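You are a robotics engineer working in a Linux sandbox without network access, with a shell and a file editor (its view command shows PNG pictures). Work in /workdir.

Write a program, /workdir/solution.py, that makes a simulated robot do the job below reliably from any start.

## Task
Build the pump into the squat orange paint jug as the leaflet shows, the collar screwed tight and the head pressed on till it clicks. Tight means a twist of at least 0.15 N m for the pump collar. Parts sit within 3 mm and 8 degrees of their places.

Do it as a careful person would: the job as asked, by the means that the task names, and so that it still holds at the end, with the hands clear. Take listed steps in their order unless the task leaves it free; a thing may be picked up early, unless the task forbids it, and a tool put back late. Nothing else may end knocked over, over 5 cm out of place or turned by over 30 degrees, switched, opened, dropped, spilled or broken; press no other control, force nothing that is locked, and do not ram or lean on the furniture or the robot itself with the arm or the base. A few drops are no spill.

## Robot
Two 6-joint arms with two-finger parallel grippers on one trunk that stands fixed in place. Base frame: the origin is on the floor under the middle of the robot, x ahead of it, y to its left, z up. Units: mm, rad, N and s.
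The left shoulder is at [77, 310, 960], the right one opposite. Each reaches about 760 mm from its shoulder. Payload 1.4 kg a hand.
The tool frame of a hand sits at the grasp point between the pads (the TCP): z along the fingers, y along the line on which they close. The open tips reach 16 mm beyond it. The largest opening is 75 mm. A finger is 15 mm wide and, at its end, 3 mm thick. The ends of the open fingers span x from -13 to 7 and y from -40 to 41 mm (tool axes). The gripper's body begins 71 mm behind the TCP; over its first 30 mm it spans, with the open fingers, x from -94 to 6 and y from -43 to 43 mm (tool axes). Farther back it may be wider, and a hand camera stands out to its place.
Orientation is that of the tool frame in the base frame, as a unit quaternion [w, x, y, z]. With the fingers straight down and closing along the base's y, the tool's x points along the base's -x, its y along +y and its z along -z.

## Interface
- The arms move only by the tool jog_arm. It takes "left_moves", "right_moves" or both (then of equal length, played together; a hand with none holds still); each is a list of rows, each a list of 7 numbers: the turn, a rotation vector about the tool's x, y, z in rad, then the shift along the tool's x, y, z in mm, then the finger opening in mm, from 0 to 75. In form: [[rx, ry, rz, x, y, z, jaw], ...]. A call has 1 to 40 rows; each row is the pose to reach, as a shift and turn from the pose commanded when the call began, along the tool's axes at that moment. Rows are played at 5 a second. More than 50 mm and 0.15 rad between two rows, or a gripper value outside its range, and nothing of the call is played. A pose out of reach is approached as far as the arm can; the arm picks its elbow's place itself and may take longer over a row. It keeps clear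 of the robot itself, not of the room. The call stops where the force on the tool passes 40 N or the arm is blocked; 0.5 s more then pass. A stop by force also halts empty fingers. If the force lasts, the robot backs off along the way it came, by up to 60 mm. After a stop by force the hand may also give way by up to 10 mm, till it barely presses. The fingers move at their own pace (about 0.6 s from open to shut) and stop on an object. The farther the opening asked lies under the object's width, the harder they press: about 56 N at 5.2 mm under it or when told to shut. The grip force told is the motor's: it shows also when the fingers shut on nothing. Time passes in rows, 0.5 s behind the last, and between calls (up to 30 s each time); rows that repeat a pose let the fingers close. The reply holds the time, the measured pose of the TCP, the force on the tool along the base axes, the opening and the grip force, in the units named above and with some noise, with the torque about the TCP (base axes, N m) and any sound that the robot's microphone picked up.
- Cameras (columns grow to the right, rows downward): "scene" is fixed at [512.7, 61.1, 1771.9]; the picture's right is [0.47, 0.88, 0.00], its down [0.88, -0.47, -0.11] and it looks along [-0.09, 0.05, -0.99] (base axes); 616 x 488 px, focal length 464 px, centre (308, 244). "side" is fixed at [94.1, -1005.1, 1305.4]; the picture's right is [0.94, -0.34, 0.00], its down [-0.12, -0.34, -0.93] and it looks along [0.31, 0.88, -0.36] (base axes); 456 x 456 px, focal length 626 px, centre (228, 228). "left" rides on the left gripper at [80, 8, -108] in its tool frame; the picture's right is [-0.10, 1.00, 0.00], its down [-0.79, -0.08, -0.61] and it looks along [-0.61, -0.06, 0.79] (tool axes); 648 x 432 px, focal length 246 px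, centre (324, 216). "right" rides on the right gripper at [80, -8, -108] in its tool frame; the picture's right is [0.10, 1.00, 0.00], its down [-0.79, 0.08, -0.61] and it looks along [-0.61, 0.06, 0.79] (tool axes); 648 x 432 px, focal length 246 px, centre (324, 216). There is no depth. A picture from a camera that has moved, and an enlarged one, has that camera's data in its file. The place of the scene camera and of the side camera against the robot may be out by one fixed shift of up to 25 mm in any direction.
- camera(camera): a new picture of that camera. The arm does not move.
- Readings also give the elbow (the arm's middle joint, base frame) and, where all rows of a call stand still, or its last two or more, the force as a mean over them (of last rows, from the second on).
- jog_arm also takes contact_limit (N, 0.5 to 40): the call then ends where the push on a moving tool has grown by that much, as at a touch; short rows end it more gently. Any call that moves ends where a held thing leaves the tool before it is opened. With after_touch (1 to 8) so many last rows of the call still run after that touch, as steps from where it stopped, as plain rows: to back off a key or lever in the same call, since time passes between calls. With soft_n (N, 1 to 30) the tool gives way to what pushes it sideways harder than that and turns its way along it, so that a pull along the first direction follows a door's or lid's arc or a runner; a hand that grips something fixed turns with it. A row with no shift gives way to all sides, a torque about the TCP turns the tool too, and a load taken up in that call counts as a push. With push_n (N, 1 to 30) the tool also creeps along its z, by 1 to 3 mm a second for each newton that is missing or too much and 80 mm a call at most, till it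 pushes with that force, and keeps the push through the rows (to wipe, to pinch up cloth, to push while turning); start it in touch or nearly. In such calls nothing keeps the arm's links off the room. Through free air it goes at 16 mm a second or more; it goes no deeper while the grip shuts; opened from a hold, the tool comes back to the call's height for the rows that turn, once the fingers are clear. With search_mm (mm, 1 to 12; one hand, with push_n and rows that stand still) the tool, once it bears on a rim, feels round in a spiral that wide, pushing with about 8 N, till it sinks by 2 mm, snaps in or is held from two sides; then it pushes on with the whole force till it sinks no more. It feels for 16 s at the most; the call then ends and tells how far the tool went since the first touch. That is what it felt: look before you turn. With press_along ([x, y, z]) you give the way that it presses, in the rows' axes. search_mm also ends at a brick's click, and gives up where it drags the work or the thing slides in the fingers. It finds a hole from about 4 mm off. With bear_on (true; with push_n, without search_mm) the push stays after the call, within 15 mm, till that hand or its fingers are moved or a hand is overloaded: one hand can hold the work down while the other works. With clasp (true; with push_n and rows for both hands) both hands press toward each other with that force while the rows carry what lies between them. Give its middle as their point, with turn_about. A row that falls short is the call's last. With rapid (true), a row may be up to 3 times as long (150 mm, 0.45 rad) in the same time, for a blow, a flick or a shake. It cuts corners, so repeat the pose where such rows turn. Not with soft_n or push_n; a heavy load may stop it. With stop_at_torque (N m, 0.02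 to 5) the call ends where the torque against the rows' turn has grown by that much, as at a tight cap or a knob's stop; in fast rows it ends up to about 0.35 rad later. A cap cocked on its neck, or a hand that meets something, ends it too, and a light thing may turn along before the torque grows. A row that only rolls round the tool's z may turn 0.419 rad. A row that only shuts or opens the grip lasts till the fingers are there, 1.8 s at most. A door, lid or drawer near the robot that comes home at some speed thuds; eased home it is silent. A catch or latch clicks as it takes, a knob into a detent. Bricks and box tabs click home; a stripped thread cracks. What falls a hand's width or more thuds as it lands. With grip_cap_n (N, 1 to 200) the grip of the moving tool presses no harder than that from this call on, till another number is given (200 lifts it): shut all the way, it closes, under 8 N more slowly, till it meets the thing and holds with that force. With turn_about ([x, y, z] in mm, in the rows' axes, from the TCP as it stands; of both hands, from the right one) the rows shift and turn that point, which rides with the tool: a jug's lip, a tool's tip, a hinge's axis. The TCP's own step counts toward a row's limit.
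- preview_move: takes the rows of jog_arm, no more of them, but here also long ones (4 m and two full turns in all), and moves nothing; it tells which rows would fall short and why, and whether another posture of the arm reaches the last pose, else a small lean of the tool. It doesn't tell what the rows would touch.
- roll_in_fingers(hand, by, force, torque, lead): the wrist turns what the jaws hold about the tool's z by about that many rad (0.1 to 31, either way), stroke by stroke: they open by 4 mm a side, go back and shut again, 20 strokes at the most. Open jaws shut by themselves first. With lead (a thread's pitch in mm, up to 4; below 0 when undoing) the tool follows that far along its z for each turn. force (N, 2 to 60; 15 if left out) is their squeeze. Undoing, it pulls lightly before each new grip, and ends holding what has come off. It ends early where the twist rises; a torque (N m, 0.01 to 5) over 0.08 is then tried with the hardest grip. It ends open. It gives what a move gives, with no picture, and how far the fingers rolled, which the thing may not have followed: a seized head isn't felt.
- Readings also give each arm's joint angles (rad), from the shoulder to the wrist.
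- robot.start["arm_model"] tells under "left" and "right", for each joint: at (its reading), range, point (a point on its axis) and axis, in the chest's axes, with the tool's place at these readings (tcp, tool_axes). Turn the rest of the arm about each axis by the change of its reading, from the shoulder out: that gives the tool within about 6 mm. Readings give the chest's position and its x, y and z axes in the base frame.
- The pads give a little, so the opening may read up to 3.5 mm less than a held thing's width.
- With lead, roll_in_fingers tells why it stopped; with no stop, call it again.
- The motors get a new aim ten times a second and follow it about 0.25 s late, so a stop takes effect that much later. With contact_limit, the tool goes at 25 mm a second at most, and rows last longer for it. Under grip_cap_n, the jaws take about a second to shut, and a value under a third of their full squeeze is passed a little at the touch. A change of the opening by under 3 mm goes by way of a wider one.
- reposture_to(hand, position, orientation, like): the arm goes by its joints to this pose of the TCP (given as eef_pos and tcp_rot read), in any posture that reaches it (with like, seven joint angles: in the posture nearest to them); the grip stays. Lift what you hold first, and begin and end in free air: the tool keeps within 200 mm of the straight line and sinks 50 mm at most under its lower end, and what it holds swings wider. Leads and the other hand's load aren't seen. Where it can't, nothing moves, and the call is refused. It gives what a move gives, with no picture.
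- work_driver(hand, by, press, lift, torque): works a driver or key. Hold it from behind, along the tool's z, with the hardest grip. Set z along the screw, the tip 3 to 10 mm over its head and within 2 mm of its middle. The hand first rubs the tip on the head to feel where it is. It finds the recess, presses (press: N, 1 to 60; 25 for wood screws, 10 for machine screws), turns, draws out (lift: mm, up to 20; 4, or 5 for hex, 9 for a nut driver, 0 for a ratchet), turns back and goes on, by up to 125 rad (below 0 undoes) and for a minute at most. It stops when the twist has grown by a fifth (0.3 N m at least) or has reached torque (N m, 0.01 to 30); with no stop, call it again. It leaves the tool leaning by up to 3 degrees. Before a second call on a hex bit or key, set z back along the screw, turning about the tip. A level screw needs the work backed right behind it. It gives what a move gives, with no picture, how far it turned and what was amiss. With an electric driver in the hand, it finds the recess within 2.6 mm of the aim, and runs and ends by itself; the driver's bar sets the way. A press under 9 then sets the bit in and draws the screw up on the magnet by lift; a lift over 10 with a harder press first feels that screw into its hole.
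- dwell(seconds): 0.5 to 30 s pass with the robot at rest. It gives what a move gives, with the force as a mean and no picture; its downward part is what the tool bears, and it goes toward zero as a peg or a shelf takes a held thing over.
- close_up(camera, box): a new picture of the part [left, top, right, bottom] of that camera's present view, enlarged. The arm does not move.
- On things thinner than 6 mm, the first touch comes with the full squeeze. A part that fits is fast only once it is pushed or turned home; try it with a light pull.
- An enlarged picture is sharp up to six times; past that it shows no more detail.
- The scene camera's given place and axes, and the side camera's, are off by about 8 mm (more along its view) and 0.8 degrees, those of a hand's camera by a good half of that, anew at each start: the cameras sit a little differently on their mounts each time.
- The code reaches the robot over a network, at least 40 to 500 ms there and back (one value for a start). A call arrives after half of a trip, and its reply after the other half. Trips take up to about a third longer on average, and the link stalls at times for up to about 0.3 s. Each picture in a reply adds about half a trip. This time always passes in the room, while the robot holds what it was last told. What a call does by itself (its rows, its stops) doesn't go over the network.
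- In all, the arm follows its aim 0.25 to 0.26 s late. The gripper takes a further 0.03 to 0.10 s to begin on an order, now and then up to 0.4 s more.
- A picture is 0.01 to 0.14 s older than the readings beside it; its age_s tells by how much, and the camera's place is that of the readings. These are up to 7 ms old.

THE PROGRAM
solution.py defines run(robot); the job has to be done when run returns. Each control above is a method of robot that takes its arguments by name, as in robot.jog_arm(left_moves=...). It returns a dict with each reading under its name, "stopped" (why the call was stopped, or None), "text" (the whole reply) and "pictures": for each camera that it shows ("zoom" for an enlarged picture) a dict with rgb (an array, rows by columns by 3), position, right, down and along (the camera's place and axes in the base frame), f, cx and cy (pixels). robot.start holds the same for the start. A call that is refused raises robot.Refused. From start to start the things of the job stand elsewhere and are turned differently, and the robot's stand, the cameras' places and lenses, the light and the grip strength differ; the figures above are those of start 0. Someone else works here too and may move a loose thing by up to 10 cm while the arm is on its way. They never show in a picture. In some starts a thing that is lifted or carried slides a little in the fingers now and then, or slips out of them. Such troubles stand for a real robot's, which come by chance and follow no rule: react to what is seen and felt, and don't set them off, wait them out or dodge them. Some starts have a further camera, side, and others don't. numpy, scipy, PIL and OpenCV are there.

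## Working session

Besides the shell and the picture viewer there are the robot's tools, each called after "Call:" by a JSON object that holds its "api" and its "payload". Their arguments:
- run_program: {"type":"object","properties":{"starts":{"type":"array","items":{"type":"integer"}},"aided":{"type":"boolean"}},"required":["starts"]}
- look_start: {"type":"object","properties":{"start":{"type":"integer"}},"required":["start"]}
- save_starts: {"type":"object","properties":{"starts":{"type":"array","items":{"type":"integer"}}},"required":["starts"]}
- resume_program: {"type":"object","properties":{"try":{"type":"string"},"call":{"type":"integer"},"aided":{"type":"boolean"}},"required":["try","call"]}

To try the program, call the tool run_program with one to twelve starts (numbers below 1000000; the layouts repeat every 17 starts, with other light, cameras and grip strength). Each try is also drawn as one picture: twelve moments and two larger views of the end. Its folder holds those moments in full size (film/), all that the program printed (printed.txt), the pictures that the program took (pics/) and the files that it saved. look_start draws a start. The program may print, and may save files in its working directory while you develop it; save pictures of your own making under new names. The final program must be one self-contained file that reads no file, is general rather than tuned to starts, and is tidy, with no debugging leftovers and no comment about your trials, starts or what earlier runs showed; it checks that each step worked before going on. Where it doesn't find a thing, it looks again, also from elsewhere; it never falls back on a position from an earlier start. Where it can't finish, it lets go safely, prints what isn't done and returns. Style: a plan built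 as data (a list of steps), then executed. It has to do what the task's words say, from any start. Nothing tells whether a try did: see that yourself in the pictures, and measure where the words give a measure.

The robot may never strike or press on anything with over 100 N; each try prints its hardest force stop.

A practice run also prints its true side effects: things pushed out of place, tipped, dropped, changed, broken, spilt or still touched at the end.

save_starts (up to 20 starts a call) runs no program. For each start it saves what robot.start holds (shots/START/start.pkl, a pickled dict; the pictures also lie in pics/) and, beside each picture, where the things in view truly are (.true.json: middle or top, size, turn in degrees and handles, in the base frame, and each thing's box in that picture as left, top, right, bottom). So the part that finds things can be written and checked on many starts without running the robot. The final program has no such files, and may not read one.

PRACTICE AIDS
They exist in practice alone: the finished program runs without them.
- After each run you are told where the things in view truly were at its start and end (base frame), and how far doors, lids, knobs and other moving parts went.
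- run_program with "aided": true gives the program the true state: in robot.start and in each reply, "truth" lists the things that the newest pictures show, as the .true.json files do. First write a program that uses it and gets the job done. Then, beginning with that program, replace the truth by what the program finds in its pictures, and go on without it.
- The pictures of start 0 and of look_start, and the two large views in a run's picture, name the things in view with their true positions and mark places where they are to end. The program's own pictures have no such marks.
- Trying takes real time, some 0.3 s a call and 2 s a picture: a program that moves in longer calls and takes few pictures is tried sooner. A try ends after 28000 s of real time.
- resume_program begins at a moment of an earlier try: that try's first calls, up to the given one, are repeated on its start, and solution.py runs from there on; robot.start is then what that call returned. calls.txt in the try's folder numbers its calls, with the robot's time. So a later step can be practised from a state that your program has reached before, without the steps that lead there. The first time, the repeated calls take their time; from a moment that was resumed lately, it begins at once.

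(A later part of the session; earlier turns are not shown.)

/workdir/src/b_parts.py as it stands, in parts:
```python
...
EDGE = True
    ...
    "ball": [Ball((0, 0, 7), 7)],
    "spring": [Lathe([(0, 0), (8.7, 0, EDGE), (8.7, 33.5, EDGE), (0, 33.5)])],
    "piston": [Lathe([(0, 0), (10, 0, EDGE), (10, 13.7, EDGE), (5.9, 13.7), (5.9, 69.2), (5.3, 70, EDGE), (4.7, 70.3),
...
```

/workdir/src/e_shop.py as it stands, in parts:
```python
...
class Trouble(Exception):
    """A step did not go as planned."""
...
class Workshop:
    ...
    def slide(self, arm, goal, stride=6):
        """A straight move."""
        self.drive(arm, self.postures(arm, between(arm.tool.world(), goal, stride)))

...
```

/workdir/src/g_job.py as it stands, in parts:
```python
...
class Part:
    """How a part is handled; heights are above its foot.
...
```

```bash
cd /workdir && cat src/e_shop.py
```

```text
# ---------------------------------------------------------------- the robot at its table

class Trouble(Exception):
    """A step did not go as planned."""


def raised(T, height):
    return pose(UP * height) @ T


def eased(strides):
    """Shares of a way that is so many strides long, in steps that grow at its start and shrink toward its end."""
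    count = int(strides + 3.5)
    k = np.arange(count)
    steps = np.minimum(np.minimum((k + 1) / 2, 0.7 ** (4 - count + k).clip(0)), 1)
    return np.cumsum(steps) / steps.sum()


def between(A, B, stride):
    """Poses on the straight way from A to B, without A."""
    shift, spin = B[:3, 3] - A[:3, 3], rotvec(inv(A) @ B)
    shares = eased(max(np.linalg.norm(shift) / stride, np.linalg.norm(spin) / 0.07))
    return np.array([pose(A[:3, 3] + shift * s, A[:3, :3] @ rot(spin * s)) for s in shares])


class Workshop:
    """Moving and looking, with the belief kept up to date."""

    def __init__(self, robot):
        self.robot = robot
        self.belief = Belief()
        self.arms = [Arm(robot, side, self.belief) for side in ("left", "right")]
        self.table = self.belief.add("table", None, pose(UP * TABLE), sigma=[0, 0, 2, 0, 0, 0])
        self.things = {name: self.belief.add(name, self.table, np.eye(4), solids, [0] * 6)
                       for name, solids in SHAPES.items()}
        for thing in self.things.values():
            thing.shown = False
        self.heard = ""

    def other(self, arm):
        return self.arms[arm is self.arms[0]]

    def call(self, control, **arguments):
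        reply = getattr(self.robot, control)(**arguments)
        for arm in self.arms:
            arm.take(reply)
        self.heard += reply["text"]
        return reply

    # ------------------------------------------------------------ room

    def room(self, arm, postures, opening=None, ignore=()):
        """For each posture, the least gap between the arm and the things on the table, up to 40 mm."""
        centres, radii = arm.spheres(postures, opening)
        gaps = np.minimum(centres[..., 2] - self.table.point()[2], radii + 40)
        for thing in self.things.values():
            if not thing.shown or thing in ignore or thing is arm.held:
                continue
            local = apply(inv(thing.world()), centres)
            for solid in thing.solids:
                near = np.linalg.norm(local - solid.centre, axis=-1) < solid.reach + gaps
                if near.any():
                    gaps[near] = np.minimum(gaps[near], solid.gap(local[near]))
        return (gaps - radii).min(1)

    def apart(self, arm, postures, other_postures=None):
        """For each posture, the gap to the other arm beyond the 25 mm that the arms keep between them."""
        other = self.other(arm)
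        centres, radii = arm.spheres(postures)
        others, other_radii = other.spheres(other.posture() if other_postures is None else other_postures)
        reach = radii[:, None] + np.tile(other_radii, len(others))
        return np.array([(cdist(c, others.reshape(-1, 3)) - reach).min() for c in centres]) - 25

    # ------------------------------------------------------------ moving

    def play(self, arm, aims, **options):
        """Commands the joint aims in turn. Returns why the arm stopped early, or None."""
        for first in range(0, len(aims), 40):
            before, part = arm.q, aims[first:first + 40]
            reply = self.call("jog_arm", **{arm.side + "_moves": arm.rows(part)}, **options)
            arm.aim = part[-1]
            arm.friction.drift(np.abs(arm.q - before).max())
            if reply["stopped"] or "out of reach" in reply["text"]:
                arm.aim = arm.q
                arm.friction.restart(arm.read.point(), *((1, 0.003) if reply["stopped"] else (6, 0.02)))
                return reply["stopped"] or "out of reach"
        return None

    def drive(self, arm, postures, **options):
        """Moves through free air along true postures."""
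        aims, way = arm.aims_along(postures - arm.offsets())
        stop = self.play(arm, np.r_[aims, aims[-1:]], **options)
        if stop:
            raise Trouble("the %s arm was stopped: %s" % (arm.side, stop))
        arm.friction.learn(way, arm.aim - arm.q, arm.kinematics(arm.q))

    def postures(self, arm, tools):
        postures, margins = arm.solve(tools, arm.q)
        if margins.min() < -0.1:
            raise Trouble("the way is out of the %s arm's reach" % arm.side)
        return postures

    def slide(self, arm, goal, stride=6):
        """A straight move."""
        self.drive(arm, self.postures(arm, between(arm.tool.world(), goal, stride)))

    def settle(self, arm, goal, level=1.0, height=2.0, point=PAD, tries=8):
        """Brings a point of the hand to its place in the goal, within tolerances in mm. Returns whether it did."""
        tolerances = np.array([level, level, height, 0.02, 0.02, 0.03])
        for turn in range(tries + 1):
            now = arm.tool.world()
            miss = np.r_[apply(goal, point) - apply(now, point), rotvec(goal @ inv(now))]
            size = np.abs(miss / tolerances)
            there = max(np.hypot(*size[:2]), size[2], size[3:].max() / 1.5) < 1 + 0.1 * max(turn - 3, 0)
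            if there or turn == tries:
                return there
            if np.linalg.norm(miss[:3]) > 10 or np.linalg.norm(miss[3:]) > 0.06:
                self.slide(arm, goal)
            else:
                self.slip(arm, arm.best_slip(miss, apply(now, point), tolerances))

    def slip(self, arm, step):
        friction, before, way = arm.friction, arm.q + arm.angles, np.sign(step)
        ready = arm.led(arm.q, way)
        aim = ready + step + way * friction.stuck * 0.4 * Friction.JUMP
        stop = self.play(arm, arm.limited([ready, (ready + aim) / 2, aim, aim]))
        if stop:
            raise Trouble("the %s arm was stopped: %s" % (arm.side, stop))
        gone = (arm.q + arm.angles - before) / 2
        slid = np.sign(gone) * (np.abs(gone) > 0.4 * Friction.JUMP + 0.0005)
        friction.stuck = np.where((slid == way) | (way == 0), 0, friction.stuck + 1)
        friction.learn(slid, arm.aim - arm.q, arm.kinematics(arm.q))

    def route(self, arm, goal):
        """A clear way to the goal as true postures: straight, or else by one or two places of more room."""
        start = arm.posture()
        (end,), (margin,) = arm.solve(goal)
        if margin < 0:
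            raise Trouble("a place is out of the %s arm's reach" % arm.side)
        room = min(20.0, self.room(arm, [start, end]).min() - 1)
        apart = min(10.0, self.apart(arm, [start, end]).min() - 1)

        def leg(a, b):
            fine = arm.forward(np.linspace(a, b, 9))
            length = np.linalg.norm(np.diff(fine[:, :3, 3], axis=0), axis=1).sum()
            turn = Rotation.from_matrix(fine[:-1, :3, :3].swapaxes(1, 2) @ fine[1:, :3, :3]).magnitude().sum()
            postures = a + (b - a) * eased(max(length / 20, turn / 0.07, np.abs(b - a).max() / 0.09))[:, None]
            clear = self.room(arm, postures).min() >= room and self.apart(arm, postures).min() >= apart
            return postures if clear else None

        def havens(q):
            T = arm.forward(q)
            inward = -rot(UP * arm.bearing(T[:3, 3]))[:, 0]
            shifts = [UP * up + inward * back for up, back in
                      ((0, 0), (50, 0), (60, 50), (120, 30), (0, 80), (130, 110), (200, 60), (60, 170), (220, 160))]
            postures, margins = arm.solve([pose(shift) @ T for shift in shifts], q)
            return [q] + list(postures[1:][margins[1:] > 0.03])

        outs = [(q, leg(start, q) if k else np.zeros((0, 6))) for k, q in enumerate(havens(start))]
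        ins = [(q, leg(q, end) if k else np.zeros((0, 6))) for k, q in enumerate(havens(end))]
        pairs = [(a, b) for a in outs for b in ins if a[1] is not None and b[1] is not None]
        for (a, first), (b, last) in sorted(pairs, key=lambda pair: len(pair[0][1]) + len(pair[1][1])):
            middle = leg(a, b)
            if middle is not None:
                return np.concatenate([first, middle, last])
        raise Trouble("no clear way for the %s arm" % arm.side)

    def travel(self, arm, goal):
        self.drive(arm, self.route(arm, goal))

    def jaws(self, arm, opening, **options):
        arm.jaw = float(np.clip(opening, 0, 75))
        self.call("jog_arm", **{arm.side + "_moves": [[0, 0, 0, 0, 0, 0, arm.jaw]] * 2}, **options)

    # ------------------------------------------------------------ looking

    def picture(self, camera, focus=None, radius=None):
        """A view through a camera, enlarged so that a ball round the focus fills it."""
        if focus is not None:
            whole = self.robot.start["pictures"][camera.name]
            size = np.array(whole["rgb"].shape[1::-1])
            local = apply(inv(camera.world()), focus)
            depth = max(local[2], 30)
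            half = size / 2 * np.clip(2 * radius * whole["f"] / depth / size.min(), 1 / 6, 1)
            middle = np.clip(whole["f"] * local[:2] / depth + [whole["cx"], whole["cy"]], half, size - half)
            if half[0] < 0.45 * size[0]:
                window = [int(round(x)) for x in np.r_[middle - half, middle + half]]
                return View(camera, self.robot.close_up(camera=camera.name, box=window)["pictures"]["zoom"])
        return View(camera, self.robot.camera(camera=camera.name)["pictures"][camera.name])

    def fit(self, view):
        """Takes in a view. Returns by name how many outline samples were in sight and the share that fitted."""
        for arm in self.arms:
            self.belief.loosen(arm.tool, [0.2, 0.2, 0.2, 0.06, 0.06, 0.06])
        frames = [thing for thing in self.things.values() if thing.shown]
        frames += [frame for arm in self.arms if arm.held or arm.camera is view.camera for frame in arm.fingers]
        return self.belief.refine([view], frames, self.belief.seek(view, frames))

    def look(self, arm, focus=None, radius=None):
        return self.fit(self.picture(arm.camera, focus, radius))

    def calibrate(self, arm, picture):
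        """Finds how the camera sits on its hand from where it shows the fingers."""
        view = View(arm.camera, picture)
        return self.belief.refine([view], arm.fingers, self.belief.seek(view, arm.fingers))
```

```bash
cd /workdir && cat src/g_job.py; cat dev.py; cat solution.py; cat t10.py; cat build.py replay.py
```

```text
# ---------------------------------------------------------------- the job

class Part:
    """How a part is handled; heights are above its foot.

    It is gripped at grip, where it is width across. It meets a height of another thing, is lowered by depth past it,
    and rests with its foot at seat in the jug, within play.
    """

    def __init__(self, name, width, height, grip, squeeze, meets, depth, seat, play):
        self.name, self.width, self.height, self.grip, self.squeeze = name, width, height, grip, squeeze
        self.meets, self.depth, self.seat, self.play = meets, depth, seat, play


PARTS = {part.name: part for part in (
    Part("barrel", 26.4, 137, 136, 30, ("jug", NECK_TOP), 120, 12.1, [0.6, 0.6, 0.5, 0.3, 0.3, 0]),
    Part("ball", 14, 14, 11, 15, ("barrel", 137), 0, 90, [0.1, 0.1, 3, 0, 0, 0]),
    Part("spring", 17.4, 33.5, 32, 15, ("barrel", 137), 19, 100, [1, 1, 8, 1, 1, 0]),
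    Part("piston", 11.8, 70.3, 66, 25, ("barrel", 137), 12, 130, [0.5, 0.5, 6, 2.5, 2.5, 0]),
    Part("collar", 48.2, 31.8, 12.5, 30, ("piston", 70.3), 60, 125, [1, 1, 4, 1, 1, 0]),
    Part("ring", 22.7, 13, 10.5, 20, ("piston", 70.3), 35, 152, [1, 1, 2, 1, 1, 0]),
    Part("head", 32.6, 27.9, 23, 30, ("piston", 70.3), 8, 185, [1, 1, 3, 1, 1, 3]),
)}


class Job(Workshop):
    def grip_pose(self, part, spin, lean):
        """The tool's pose in the part's frame."""
        return pose(UP * part.grip, leaning(spin, lean)) @ pose(-PAD)

    def rate(self, arm, tool_sets, opening, ignore):
        """A cost for each set of poses that the tool has to take: low for easy reach and much room."""
        tool_sets = np.asarray(tool_sets)
        postures, margins = arm.solve(tool_sets)
        postures, margins = postures.reshape(len(tool_sets), -1, 6), margins.reshape(len(tool_sets), -1).min(1)
        bend = np.abs(postures[..., 4] - np.pi / 2).max(1)
        stretch = np.maximum(1.1 - postures[..., 2].min(1), 0)
        cost = np.where(margins > 0.07, 15 * np.maximum(0.2 - margins, 0) + 0.5 * bend + 12 * stretch ** 2, np.inf)
        fine = np.isfinite(cost)
        if fine.any():
            gaps = self.room(arm, postures[fine], opening, ignore).reshape(fine.sum(), -1).min(1)
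            cost[fine] += np.where(gaps > 0.5, 2 * np.maximum(1 - gaps / 12, 0), np.inf)
        return cost

    def choose_grip(self, part):
        """The arm, the tool's pose on the part and the part's turn in the jug that suit both ends of the move."""
        thing = self.things[part.name]
        spins = np.radians(np.arange(0, 360, 10))
        best = (np.inf,)
        for arm in self.arms:
            for lean in np.radians(np.arange(25, 80, 5)):
                grips = np.array([self.grip_pose(part, spin, lean) for spin in spins])
                lifts = (0, self.lift_of(part))
                taking = self.rate(arm, [[raised(thing.world() @ grip, z) for z in lifts] for grip in grips],
                                   part.width + 14, [thing])
                putting = self.rate(arm, [[self.mouth(part) @ raised(grip, z) for z in (-part.depth, 22)]
                                          for grip in grips], part.width + 8, [thing] + self.built())
                if part.name == "head":
                    taking[np.abs(wrap(spins - np.pi / 2)) > np.radians(45)] = np.inf
                    costs = taking[:, None] + putting + 3 * np.abs(wrap(spins[:, None] - spins))
                else:
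                    costs = taking[:, None] + putting
                take, put = np.unravel_index(costs.argmin(), costs.shape)
                across = max(-arm.sign * thing.point()[1], 0)
                cost = costs[take, put] + 2 * abs(lean - 0.75) + across / 200
                if cost < best[0]:
                    best = (cost, arm, grips[take], spins[put] - spins[take])
        if not np.isfinite(best[0]):
            raise Trouble("no hand can take the %s to the jug" % part.name)
        return best[1:]

    def built(self):
        jug = self.things["jug"]
        return [thing for thing in self.things.values() if jug in thing.chain()]

    def lift_of(self, part):
        return 100.0 if part.name == "barrel" else 40.0

    def park(self, arm):
        self.travel(arm, pose((300, 400 * arm.sign, 980), leaning(0, 0.5)))

    def watch(self, arm, focus, keep_off):
        """Puts the idle hand's camera where it sees the focus from across the working hand's line of sight."""
        sight = focus - (keep_off[0] @ self.other(arm).camera.T)[:3, 3]
        options = []
        for bearing in arm.bearing(focus) + np.radians(np.arange(-70, 71, 10)):
            for distance in (220, 260, 300, 350):
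                for lean in np.radians((35, 45)):
                    axes = leaning(bearing, lean)
                    eye = focus - distance * rot(UP * bearing) @ [np.cos(0.35), 0, -np.sin(0.35)]
                    across = abs(np.sin(bearing - np.arctan2(sight[1], sight[0])))
                    options.append((pose(eye - axes @ arm.camera.T[:3, 3], axes), distance / 150 - 4 * across))
        tools = np.array([T for T, _ in options])
        costs = self.rate(arm, tools[:, None], 75, ()) + [cost for _, cost in options]
        arm.jaw, fine = 75.0, np.flatnonzero(np.isfinite(costs))
        if len(fine):
            gaps = self.apart(arm, arm.solve(tools[fine])[0], self.other(arm).solve(keep_off)[0])
            costs[fine[gaps < 10]] = np.inf
        if not np.isfinite(costs.min()):
            raise Trouble("no place to watch from")
        self.travel(arm, tools[costs.argmin()])

    def make_way(self, arm, keep_off):
        """Parks the idle hand if it is near the poses that the working hand is to take."""
        postures = arm.solve(keep_off)[0]
        if self.apart(arm, np.r_[postures, np.linspace(arm.posture(), postures[-1], 6)[1:]]).min() < 20:
            self.park(self.other(arm))

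    def pick(self, part, arm, grip):
        thing = self.things[part.name]
        arm.jaw = min(75.0, part.width + 30)
        over = part.height - part.grip + 8.4
        self.make_way(arm, [raised(thing.world() @ grip, z) for z in (0, 50, self.lift_of(part))])
        self.travel(arm, raised(thing.world() @ grip, over + 35))
        self.look(arm)
        arm.jaw = min(75.0, part.width + 14)
        self.settle(arm, raised(thing.world() @ grip, over + 6), 2, 2.5)
        self.look(arm, thing.point(part.grip), 45)
        self.settle(arm, raised(thing.world() @ grip, 5), 1.5, 2.5)
        self.look(arm, thing.point(part.grip), 35)
        self.settle(arm, thing.world() @ grip, 1.0, 1.0)
        self.peek(arm)
        self.jaws(arm, 0, grip_cap_n=part.squeeze)
        self.peek(arm)
        if abs(arm.width - part.width + 1) > 3:
            raise Trouble("the fingers closed to %.1f mm on the %s" % (arm.width, part.name))
        self.attach(part, arm)
        self.slide(arm, raised(arm.tool.world(), self.lift_of(part)), 6)
        self.look(arm, thing.point(part.grip - min(part.height / 3, 20)), 40)

    def peek(self, arm):
        pass

    def attach(self, part, arm):
        thing = self.things[part.name]
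        T = inv(arm.tool.world()) @ thing.world()
        T[:3, :3] = swing(T[:3, 2], unit(T[:3, 2] * [1, 0, 1])) @ T[:3, :3]
        T[:3, 3] += apply(inv(arm.tool.world()), thing.point(part.grip)) * [1, 0, 1] - apply(T, UP * part.grip)
        self.belief.place(thing, arm.tool, T, [1.2, 0.3, 1.2, 0.5, 1.5, 0.5], inv(T) @ pose(PAD))
        arm.held = thing

    def mouth(self, part):
        """An upright frame at the opening, or at the tip of the stem, that the part has to meet."""
        name, height = part.meets
        return pose(self.things[name].point(height), self.things["jug"].world()[:3, :3])

    def over(self, part, arm, height, spin):
        """The tool's pose that holds the part upright with its foot so far above the mouth."""
        return self.mouth(part) @ upright(0, 0, height, spin) @ inv(arm.held.T)

    def off_centre(self, part, arm, level):
        return np.linalg.norm((arm.held.point(level) - self.mouth(part)[:3, 3])[:2])

    def line_up(self, part, arm, spin, level, within):
        """Centres the part with a level of it just above the mouth, looking from two sides after each move."""
        for _ in range(5):
            self.settle(arm, self.over(part, arm, 4.5 - level, spin), 0.6 * within, 2.5, apply(arm.held.T, UP * level))
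            for viewer in (self.other(arm), arm):
                self.look(viewer, self.mouth(part)[:3, 3] + UP * 3, 30)
            if self.off_centre(part, arm, level) < within:
                return
        raise Trouble("the %s could not be centred" % part.name)

    def bring(self, part, arm, spin):
        watcher, mouth = self.other(arm), self.mouth(part)[:3, 3]
        column = [self.over(part, arm, z, spin) for z in np.linspace(22, -part.depth, 3)]
        self.make_way(arm, column[::-1])
        self.travel(arm, column[0])
        self.watch(watcher, mouth, column)
        self.look(watcher)
        self.look(arm)
        self.look(watcher, mouth + UP * min(part.height / 2 + 10, 55), max(part.height / 2 + 10, 50))

    def let_go(self, part, arm):
        thing, jug = arm.held, self.things["jug"]
        self.jaws(arm, part.width + 9)
        arm.held = None
        self.belief.place(thing, jug, upright(0, 0, part.seat, yaw_of(inv(jug.world()) @ thing.world())), part.play)
# development wrapper: logging, overlays, truth
import sys,pickle,time,os
sys.path.insert(0,'/workdir')
import pump
from pump import *
from PIL import Image
np.set_printoptions(precision=1,suppress=True,linewidth=170)
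LOG=None
def log(*a):
    global LOG
    if LOG is None: LOG=open('dev.log','w')
    print(*a,file=LOG,flush=True)
def overlay(B,view,frames):
    im=np.clip(view.rgb*1.2,0,255).astype(np.uint8).copy()
    s=B.match(view,frames,1.0)
    if s is not None:
        _,met=B.weigh(s,np.zeros(len(s['owner'])),1.0)
        for (u,v),m in zip(s['pixels'],met):
            cv2.circle(im,(int(round(u)),int(round(v))),1,(0,255,0) if m>.4 else (255,0,255),-1)
    return im
def short(n): return n.split()[-1]
class Spy:
    def __init__(s,r): s.r=r; s.start=r.start; s.Refused=r.Refused; s.n=0; s.truth={}; s.note(r.start)
    def note(s,rep):
        for t in rep.get('truth') or []: s.truth[short(t['name'])]=t
    def __getattr__(s,k):
        f=getattr(s.r,k)
        def g(**kw):
            rep=f(**kw); s.n+=1; s.note(rep); s.last=rep
            keys=('t:','left_','right_','chest','left joints','right joints')
            extra=[l for l in rep['text'].split('\n') if l and not l.startswith(keys)]
            if k not in('camera','close_up') and (extra or rep['stopped']): log('  #%d'%s.n,k,rep['stopped'],extra)
            return rep
        return g
class Dev(Job):
    npic=0; verbose=False
    def __init__(s,robot): super().__init__(Spy(robot))
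    def drive(s,arm,postures,**o):
        goal=arm.forward(postures[-1]); p0=arm.tool.point(); r=super().drive(arm,postures,**o)
        log('  #%d drive'%s.robot.n,arm.side[0],len(postures),'asked',goal[:3,3]-p0,'err',arm.tool.point()-goal[:3,3],'F',arm.force,'w',arm.width,'q3 %.1f'%arm.q[2])
        return r
    def slip(s,arm,step):
        q=arm.q; super().slip(arm,step)
        if s.verbose: log('     slip',step*1e3,'got',(arm.q-q)*1e3,'c,h',arm.friction.mean[:12]*1e3,'e',arm.friction.mean[12:]*[1,1,1,1e3,1e3,1e3])
    def settle(s,arm,goal,level=1.0,height=2.0,point=PAD,**k):
        n=s.robot.n; m=apply(arm.tool.world(),point)-apply(goal,point); r=super().settle(arm,goal,level,height,point,**k)
        log('  #%d settle'%s.robot.n,arm.side[0],r,'calls',s.robot.n-n,'from',m,'left',apply(arm.tool.world(),point)-apply(goal,point),'tol',level,height); return r
    def fit(s,view,*a,**k):
        t=time.process_time(); before=[x.tool.world() for x in s.arms]; c=s.belief.copy()
        rep=super().fit(view,*a,**k)
        frames=[f for f in s.belief.frames if f.shown and f.solids]
        name='p%03d'%s.npic; s.npic+=1
        if view.rgb is not None:
            Image.fromarray(overlay(s.belief,view,frames)).save(name+'.jpg',quality=88)
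            pickle.dump(dict(rgb=view.rgb.astype(np.uint8),f=view.f,centre=view.centre,cam=view.camera.name,copy=c,after=s.belief.copy(),
               frames=[(f.name,s.belief.frames.index(f.parent) if f.parent else None,f.shown) for f in s.belief.frames],truth=dict(s.robot.truth)),open(name+'.pkl','wb'))
        log(name,'#%d'%s.robot.n,view.camera.name,'f%d'%view.f,'%.1fs'%(time.process_time()-t),'dtool',*[(x.tool.world()[:3,3]-b[:3,3]) for x,b in zip(s.arms,before) if x.side==view.camera.name],' '.join('%s:%d/%.2f'%(k.replace(' finger','F'),n,sh) for k,(n,sh) in rep.items() if n>5))
        return rep
    def peek(s,arm):
        if s.peeking: s.look(s.other(arm),apply(arm.tool.world(),PAD),30)
    peeking=False
    def use_truth(s):
        T=s.robot.truth
        for n in('jug','board','block','collar','ring'):
            yaw=np.radians(T[n]['yaw'])
            s.belief.place(s.things[n],s.table,upright(*T[n]['centre'][:2],0,yaw),[3,3,0,0,0,3 if n in('jug','board','block') else 0])
        for n,(h,M) in HOLDERS.items():
            s.belief.place(s.things[n],s.things[h],M,dict(ball=[.5,.5,.3,0,0,0],head=[.4,.4,.3,1,1,2]).get(n,[.5,.5,.2,.8,.8,0]))
    def state(s,name):
        th=s.things[name]; M=inv(s.things['jug'].world())@th.world(); t=s.robot.truth.get(name,{})
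        log('STATE',name,'world',th.point(),'in jug',M[:3,3],'tilt %.1f'%np.degrees(tilt_of(M)),'truth',t.get('centre'),t.get('tilt'),t.get('foot_top_z'),t.get('yaw'),'jug',s.robot.truth.get('jug',{}).get('centre'),s.robot.truth.get('jug',{}).get('yaw'))
    def save(s,tag):
        r=s.robot; s.robot=None; pickle.dump((s,r.n,r.start),open('state_%s.pkl'%tag,'wb')); s.robot=r; log('SAVED',tag,'at call',r.n); print('saved',tag,'call',r.n)
    @staticmethod
    def load(path,robot):
        s,n,start=pickle.load(open('/workdir/runs/'+path,'rb')); s.robot=Spy(robot); s.robot.n=n; s.robot.start=start; s.robot.note(start); s.robot.note(robot.start); s.npic=0
        for f in s.things.values(): f.solids=list(SHAPES[f.name])
        return s
import sys; sys.path.insert(0,'/workdir')
from dev import *
def run(robot):
    J=Dev(robot); J.use_truth()
    for a in J.arms: J.calibrate(a,robot.start['pictures'][a.side])
    for name in ('barrel','ball','spring','piston'):
        P=PARTS[name]; arm,grip,spin=J.choose_grip(P); th=J.things[name]; jug=J.things['jug']; o=J.other(arm)
        log('=====',name,arm.side,'lean',np.degrees(np.arccos(-grip[2,2])),'spin',np.degrees(spin))
        J.pick(P,arm,grip); J.state(name)
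        J.bring(P,arm,spin); J.state(name)
        if name=='barrel':
            J.settle(arm,J.over(P,arm,10,spin),3,4,apply(th.T,UP*0)); J.slide(arm,J.over(P,arm,-45,spin))
            J.line_up(P,arm,spin,60,2.0)
        else: J.line_up(P,arm,spin,0,dict(ball=1.5,spring=1.2,piston=0.8)[name])
        J.state(name)
        J.slide(arm,J.over(P,arm,-P.depth,spin),6); J.look(o,J.mouth(P)[:3,3]+UP*5,35); J.state(name)
        J.let_go(P,arm); J.slide(arm,raised(arm.tool.world(),30)); J.look(o,jug.point(165),45); J.look(arm,jug.point(165),45); J.state(name)
        J.save(name)
from replay import *
import json
for n in range(17):
    J=Dev.__new__(Dev); R=Dummy(n); Job.__init__(J,R); R.truth={}
    for f in glob.glob('shots/%d/pics/*.true.json'%n):
        for t in json.load(open(f))['things']: R.truth[short(t['name'])]=t
    try: J.use_truth()
    except KeyError as e: print(n,'missing',e); continue
    out=[]
    for name,P in PARTS.items():
        try:
            arm,grip,spin=J.choose_grip(P); th=J.things[name]
            Ts=[raised(th.world()@grip,z) for z in(0,J.lift_of(P))]+[J.mouth(P)@upright(0,0,z,yaw_of(inv(J.mouth(P))@th.world())+spin)@grip for z in(22,-P.depth)]
            q,m=arm.solve(Ts)
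            out.append('%s%s%d q%.1f/%.1f'%(name[:3],arm.side[0].upper(),round(np.degrees(np.arccos(-grip[2,2]))),q[:2,2].min(),q[2:,2].min()))
        except Trouble as e: out.append(name+' NONE')
        J.belief.place(J.things[name],J.things['jug'],upright(0,0,P.seat),P.play)
    print(n,' | '.join(out),flush=True)
import glob
open('/workdir/pump.py','w').write('\n\n'.join(open(f).read() for f in sorted(glob.glob('/workdir/src/*.py'))))
from dev import *
from mont import mont
import glob
class Dummy:
    Refused=Exception
    def __init__(s,n): s.start=pickle.load(open('/workdir/shots/%d/start.pkl'%(n%17),'rb'))
def load(path,after=False):
    d=pickle.load(open(path,'rb')); J=Job(Dummy(0)); fr=J.belief.frames
    for f,(n,p,sh) in zip(fr,d['frames']): f.parent=None if p is None else fr[p]; f.shown=sh
    J.belief.restore(d['after' if after else 'copy'])
    for a in J.arms:
        a.held=next((t for t in J.things.values() if t.parent is a.tool),None)
    cam=next(f for f in fr if f.name==d['cam'])
    v=View(cam,dict(rgb=d['rgb'],f=d['f'],cx=d['centre'][0]+.5,cy=d['centre'][1]+.5))
    return J,v,d
def section(v,frame,rr,z0,z1,k=10):
    W=frame.world(); e=apply(inv(W),v.camera.point()); side=unit(np.cross(UP,e))
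    R,Z=np.meshgrid(np.arange(-rr,rr,1/k),np.arange(z1,z0,-1/k)); P=apply(W,R[...,None]*side+Z[...,None]*UP)
    px=v.project(P)[0].astype(np.float32); im=np.clip(cv2.remap(v.rgb,px[...,0],px[...,1],cv2.INTER_CUBIC)*1.2,0,255).astype(np.uint8)
    for z in range(int(np.ceil(z0)),int(z1)+1):
        y=int(round((z1-z)*k)); cv2.line(im,(0,y),(14 if z%5==0 else 5,y),(255,0,0),1)
        if z%10==0: cv2.putText(im,str(z),(16,y+4),0,.4,(255,0,0))
    for s in frame.solids:
        if isinstance(s,Lathe) and np.allclose(s.T,np.eye(4)):
            for r,z in s.rz:
                for sg in(1,-1): cv2.circle(im,(int(round((rr+sg*r)*k)),int(round((z1-z)*k))),2,(0,255,0),-1)
    return im
```

View /workdir/start0/pics/000_scene.png

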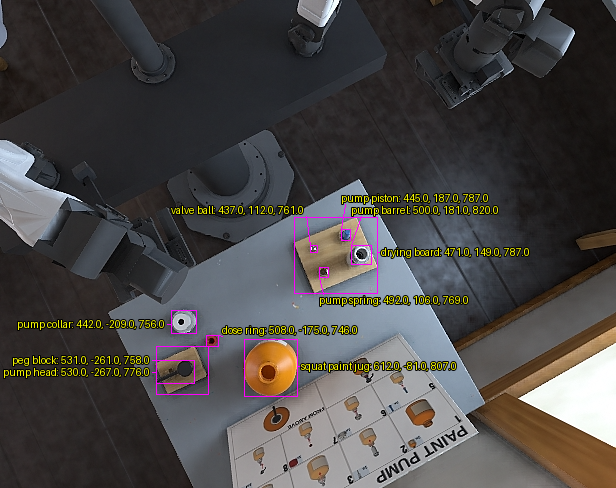

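```bash
cd /workdir && ls v runs runs/014_start2 | head -120; cat shots/0/pics/*scene.true.json | head -c 3000
```

```text
runs:
002_start0
003_start11
004_start0
005_start0
006_start7
007_start2
008_start2
009_start2
010_start2
011_start2
011_start9
012_start2
013_start2
014_start2

runs/014_start2:
calls.txt
dev.log
film
film.png
p000.jpg
p000.pkl
p001.jpg
p001.pkl
p002.jpg
p002.pkl
p003.jpg
p003.pkl
p004.jpg
p004.pkl
p005.jpg
p005.pkl
p006.jpg
p006.pkl
p007.jpg
p007.pkl
p008.jpg
p008.pkl
p009.jpg
p009.pkl
p010.jpg
p010.pkl
p011.jpg
p011.pkl
p012.jpg
p012.pkl
p013.jpg
p013.pkl
p014.jpg
p014.pkl
p015.jpg
p015.pkl
p016.jpg
p016.pkl
p017.jpg
p017.pkl
p018.jpg
p018.pkl
p019.jpg
p019.pkl
p020.jpg
p020.pkl
p021.jpg
p021.pkl
p022.jpg
p022.pkl
p023.jpg
p023.pkl
p024.jpg
p024.pkl
p025.jpg
p025.pkl
p026.jpg
p026.pkl
p027.jpg
p027.pkl
p028.jpg
p028.pkl
p029.jpg
p029.pkl
p030.jpg
p030.pkl
p031.jpg
p031.pkl
p032.jpg
p032.pkl
p033.jpg
p033.pkl
p034.jpg
p034.pkl
p035.jpg
p035.pkl
p036.jpg
p036.pkl
p037.jpg
p037.pkl
p038.jpg
p038.pkl
p039.jpg
p039.pkl
p040.jpg
p040.pkl
p041.jpg
p041.pkl
p042.jpg
p042.pkl
p043.jpg
p043.pkl
p044.jpg
p044.pkl
p045.jpg
p045.pkl
p046.jpg
p046.pkl
p047.jpg
p047.pkl
p048.jpg
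p048.pkl
pics
{"time_s": 0.0, "things": [{"name": "squat paint jug", "centre": [612.0, -81.0, 807.0], "size": [104.0, 104.0, 134.0], "yaw": -88.0, "tilt": 0, "foot_top_z": [740.0, 874.0], "box": [244, 339, 297, 396]}, {"name": "pump barrel", "centre": [500.0, 181.0, 820.0], "size": [37.0, 35.0, 137.0], "yaw": -96.0, "tilt": 0, "foot_top_z": [752.0, 889.0], "box": [351, 245, 371, 264]}, {"name": "valve ball", "centre": [437.0, 112.0, 761.0], "size": [14.0, 14.0, 14.0], "yaw": 174.0, "tilt": 0, "foot_top_z": [754.0, 768.0], "box": [310, 245, 317, 252]}, {"name": "pump spring", "centre": [492.0, 106.0, 769.0], "size": [19.0, 18.0, 34.0], "yaw": 174.0, "tilt": 0, "foot_top_z": [752.0, 786.0], "box": [319, 267, 328, 277]}, {"name": "pump piston", "centre": [445.0, 187.0, 787.0], "size": [20.0, 20.0, 70.0], "yaw": 174.0, "tilt": 0, "foot_top_z": [752.0, 822.0], "box": [341, 229, 350, 240]}, {"name": "dose ring", "centre": [508.0, -175.0, 746.0], "size": [23.0, 22.0, 13.0], "yaw": -169.0, "tilt": 0, "foot_top_z": [740.0, 753.0], "box": [206, 335, 218, 346]}, {"name": "pump collar", "centre": [442.0, -209.0, 756.0], "size": [48.0, 48.0, 32.0], "yaw": -73.0, "tilt": 0, "foot_top_z": [740.0, 772.0], "box": [171, 310, 196, 333]}, {"name": "pump head", "centre": [530.0, -267.0, 776.0], "size": [33.0, 86.0, 28.0], "yaw": -4.0, "tilt": 1, "foot_top_z": [762.0, 791.0], "box": [156, 360, 194, 383]}, {"name": "peg block", "centre": [531.0, -261.0, 758.0], "size": [90.0, 70.0, 36.0], "yaw": -94.0, "tilt": 0, "foot_top_z": [740.0, 776.0], "box": [156, 346, 208, 394]}, {"name": "drying board", "centre": [471.0, 149.0, 787.0], "size": [150.0, 120.0, 95.0], "yaw": -96.0, "tilt": 0, "foot_top_z": [740.0, 835.0], "box": [294, 217, 377, 293]}]}
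```

```bash
cd /workdir && sed -i 's/upright(0,0,z,yaw_of(inv(J.mouth(P))@th.world())+spin)/upright(0,0,z,spin)/' t10.py && sed -i 's/("barrel", 137), 0, 90,/("barrel", 137), 0, 74,/; s/("barrel", 137), 19, 100,/("barrel", 137), 19, 91,/; s/("barrel", 137), 12, 130,/("barrel", 137), 12, 125,/' src/g_job.py && python3 build.py && time python3 t10.py; ls v/pics | head -80
```

```text
0 barL70 q2.3/1.0 | balR45 q1.6/1.2 | sprR45 q1.4/1.1 | pisR50 q1.3/1.2 | colR45 q2.5/1.0 | rinR45 q2.1/1.0 | heaR50 q1.2/1.1
1 missing 'board'
2 barL65 q2.3/1.0 | balR45 q1.6/1.2 | sprR45 q1.2/1.1 | pisL60 q2.5/1.1 | colR45 q2.2/1.0 | rinR45 q2.5/1.0 | heaR50 q1.7/1.2
3 missing 'block'
4 barL65 q1.8/1.1 | balR45 q1.4/1.2 | sprL55 q2.0/1.0 | pisL60 q2.2/1.1 | colR45 q2.4/1.1 | rinR45 q2.5/1.1 | heaR55 q1.7/1.1
5 barL60 q2.0/1.0 | balR45 q1.9/1.6 | sprR45 q1.7/1.5 | pisL55 q2.4/1.0 | colR45 q2.5/1.4 | rinR40 q2.5/1.2 | heaR50 q1.3/1.1
6 missing 'block'
7 missing 'board'
8 barL60 q1.7/1.2 | balL45 q2.0/1.0 | sprL50 q1.8/1.2 | pisL50 q2.0/1.0 | colR40 q2.5/1.3 | rinR40 q2.5/1.3 | heaR40 q1.1/1.3
9 barL55 q1.8/1.0 | balL45 q2.2/1.1 | sprL45 q2.0/1.0 | pisL50 q2.3/1.1 | colR45 q2.4/1.3 | rinR45 q2.5/1.3 | heaR50 q1.1/1.1
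10 missing 'board'
11 barL60 q2.0/1.1 | balR45 q1.6/1.5 | sprR45 q1.3/1.4 | pisL55 q2.3/1.2 | colR45 q2.4/1.4 | rinR40 q2.5/1.2 | heaR40 q1.1/1.1
12 missing 'block'
13 barL60 q2.1/1.2 | balL45 q2.1/1.0 | sprL50 q1.9/1.2 | pisL50 q2.4/1.0 | colR45 q2.2/1.1 | rinR45 q2.5/1.1 | heaR45 q1.2/1.0
14 barL55 q1.9/1.0 | balL45 q2.3/1.1 | sprL45 q2.0/1.0 | pisL50 q2.4/1.1 | colR40 q2.5/1.2 | rinR45 q2.1/1.4 | heaR40 q1.2/1.2
15 barL60 q1.8/1.1 | balL50 q2.0/1.2 | sprL50 q1.7/1.1 | pisL55 q2.2/1.2 | colR45 q2.4/1.4 | rinR45 q2.5/1.4 | heaR50 q1.2/1.1
16 missing 'block'
real	1m58.372s
user	1m58.370s
sys	0m0.144s
ls: cannot access 'v/pics': No such file or directory
```

```bash
cd /workdir && python3 - <<'E'
import re
p='src/e_shop.py'; s=open(p).read()
s=s.replace('''        tolerances = np.array([level, level, height, 0.02, 0.02, 0.03])
        for turn in range(tries + 1):''','''        tolerances = np.array([level, level, height, 0.02, 0.02, 0.03])
        far = 0
        for turn in range(tries + 1):''')
s=s.replace('''            if np.linalg.norm(miss[:3]) > 10 or np.linalg.norm(miss[3:]) > 0.06:
                self.slide(arm, goal)''','''            if np.linalg.norm(miss[:3]) > 10 or np.linalg.norm(miss[3:]) > 0.06:
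                far += 1
                if far > 2:
                    raise Trouble("the %s hand does not get to its place" % arm.side)
                self.slide(arm, goal)''')
open(p,'w').write(s)
p='src/b_parts.py'; s=open(p).read()
s=s.replace("[(0, 0), (8.7, 0, EDGE), (8.7, 33.5, EDGE), (0, 33.5)]","[(0, 0), (9.2, 0, EDGE), (9.2, 33.5, EDGE), (0, 33.5)]")
open(p,'w').write(s)
p='src/g_job.py'; s=open(p).read()
s=s.replace('Part("spring", 17.4,','Part("spring", 18.6,').replace('("barrel", 137), 12, 125,','("barrel", 137), 22, 125,')
open(p,'w').write(s)
E
python3 build.py
```

```text
(no output)
```

Call:
{"api": "run_program", "payload": {"starts": [2], "aided": true}}

```text
start 2: the program crashed; ended at 247 s after 105 calls; force stops 0; side effects: none; picture: runs/015_start2/film.png
truly, at the start (base frame, mm): squat paint jug middle [601.0, -59.0, 807.0], turned -59.0 degrees; pump barrel middle [483.0, 197.0, 820.0], turned -71.0 degrees; valve ball middle [456.0, 108.0, 761.0], turned -161.0 degrees; pump spring middle [508.0, 126.0, 769.0], turned -161.0 degrees; pump piston middle [431.0, 179.0, 787.0], turned -161.0 degrees; dose ring middle [445.0, -314.0, 746.0], turned 158.0 degrees; pump collar middle [460.0, -72.0, 756.0], turned -90.0 degrees; pump head middle [505.0, -241.0, 776.0], turned -6.0 degrees; drying board middle [471.0, 156.0, 787.0], turned -71.0 degrees; peg block middle [505.0, -234.0, 758.0], turned -96.0 degrees
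truly, at the end (base frame, mm): squat paint jug middle [601.0, -59.0, 807.0], turned -59.0 degrees; pump barrel middle [601.0, -58.0, 820.0], turned -88.0 degrees; valve ball middle [601.0, -58.0, 821.0], turned 161.0 degrees; pump spring middle [601.0, -58.0, 848.0], turned -179.0 degrees; pump piston middle [430.0, 179.0, 787.0], turned -160.0 degrees; dose ring middle [445.0, -314.0, 746.0], turned 158.0 degrees; pump collar middle [460.0, -72.0, 756.0], turned -90.0 degrees; pump head middle [505.0, -241.0, 776.0], turned -6.0 degrees; drying board middle [470.0, 156.0, 787.0], turned -70.0 degrees; pump leaflet middle [794.0, -50.0, 873.0], turned -90.0 degrees; peg block middle [505.0, -234.0, 758.0], turned -96.0 degrees
saved barrel call 36
saved ball call 66
saved spring call 101
Traceback (most recent call last):
  File "solution.py", line 9, in run
    J.pick(P,arm,grip); J.state(name)
    ~~~~~~^^^^^^^^^^^^
  File "/workdir/pump.py", line 1155, in pick
    self.settle(arm, raised(thing.world() @ grip, over + 6), 2, 2.5)
    ~~~~~~~~~~~^^^^^^^^^^^^^^^^^^^^^^^^^^^^^^^^^^^^^^^^^^^^^^^^^^^^^
  File "/workdir/dev.py", line 46, in settle
    n=s.robot.n; m=apply(arm.tool.world(),point)-apply(goal,point); r=super().settle(arm,goal,level,height,point,**k)
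                                                                      ~~~~~~~~~~~~~~^^^^^^^^^^^^^^^^^^^^^^^^^^^^^^^^^
  File "/workdir/pump.py", line 948, in settle
    raise Trouble("the %s hand does not get to its place" % arm.side)
pump.Trouble: the left hand does not get to its place
```

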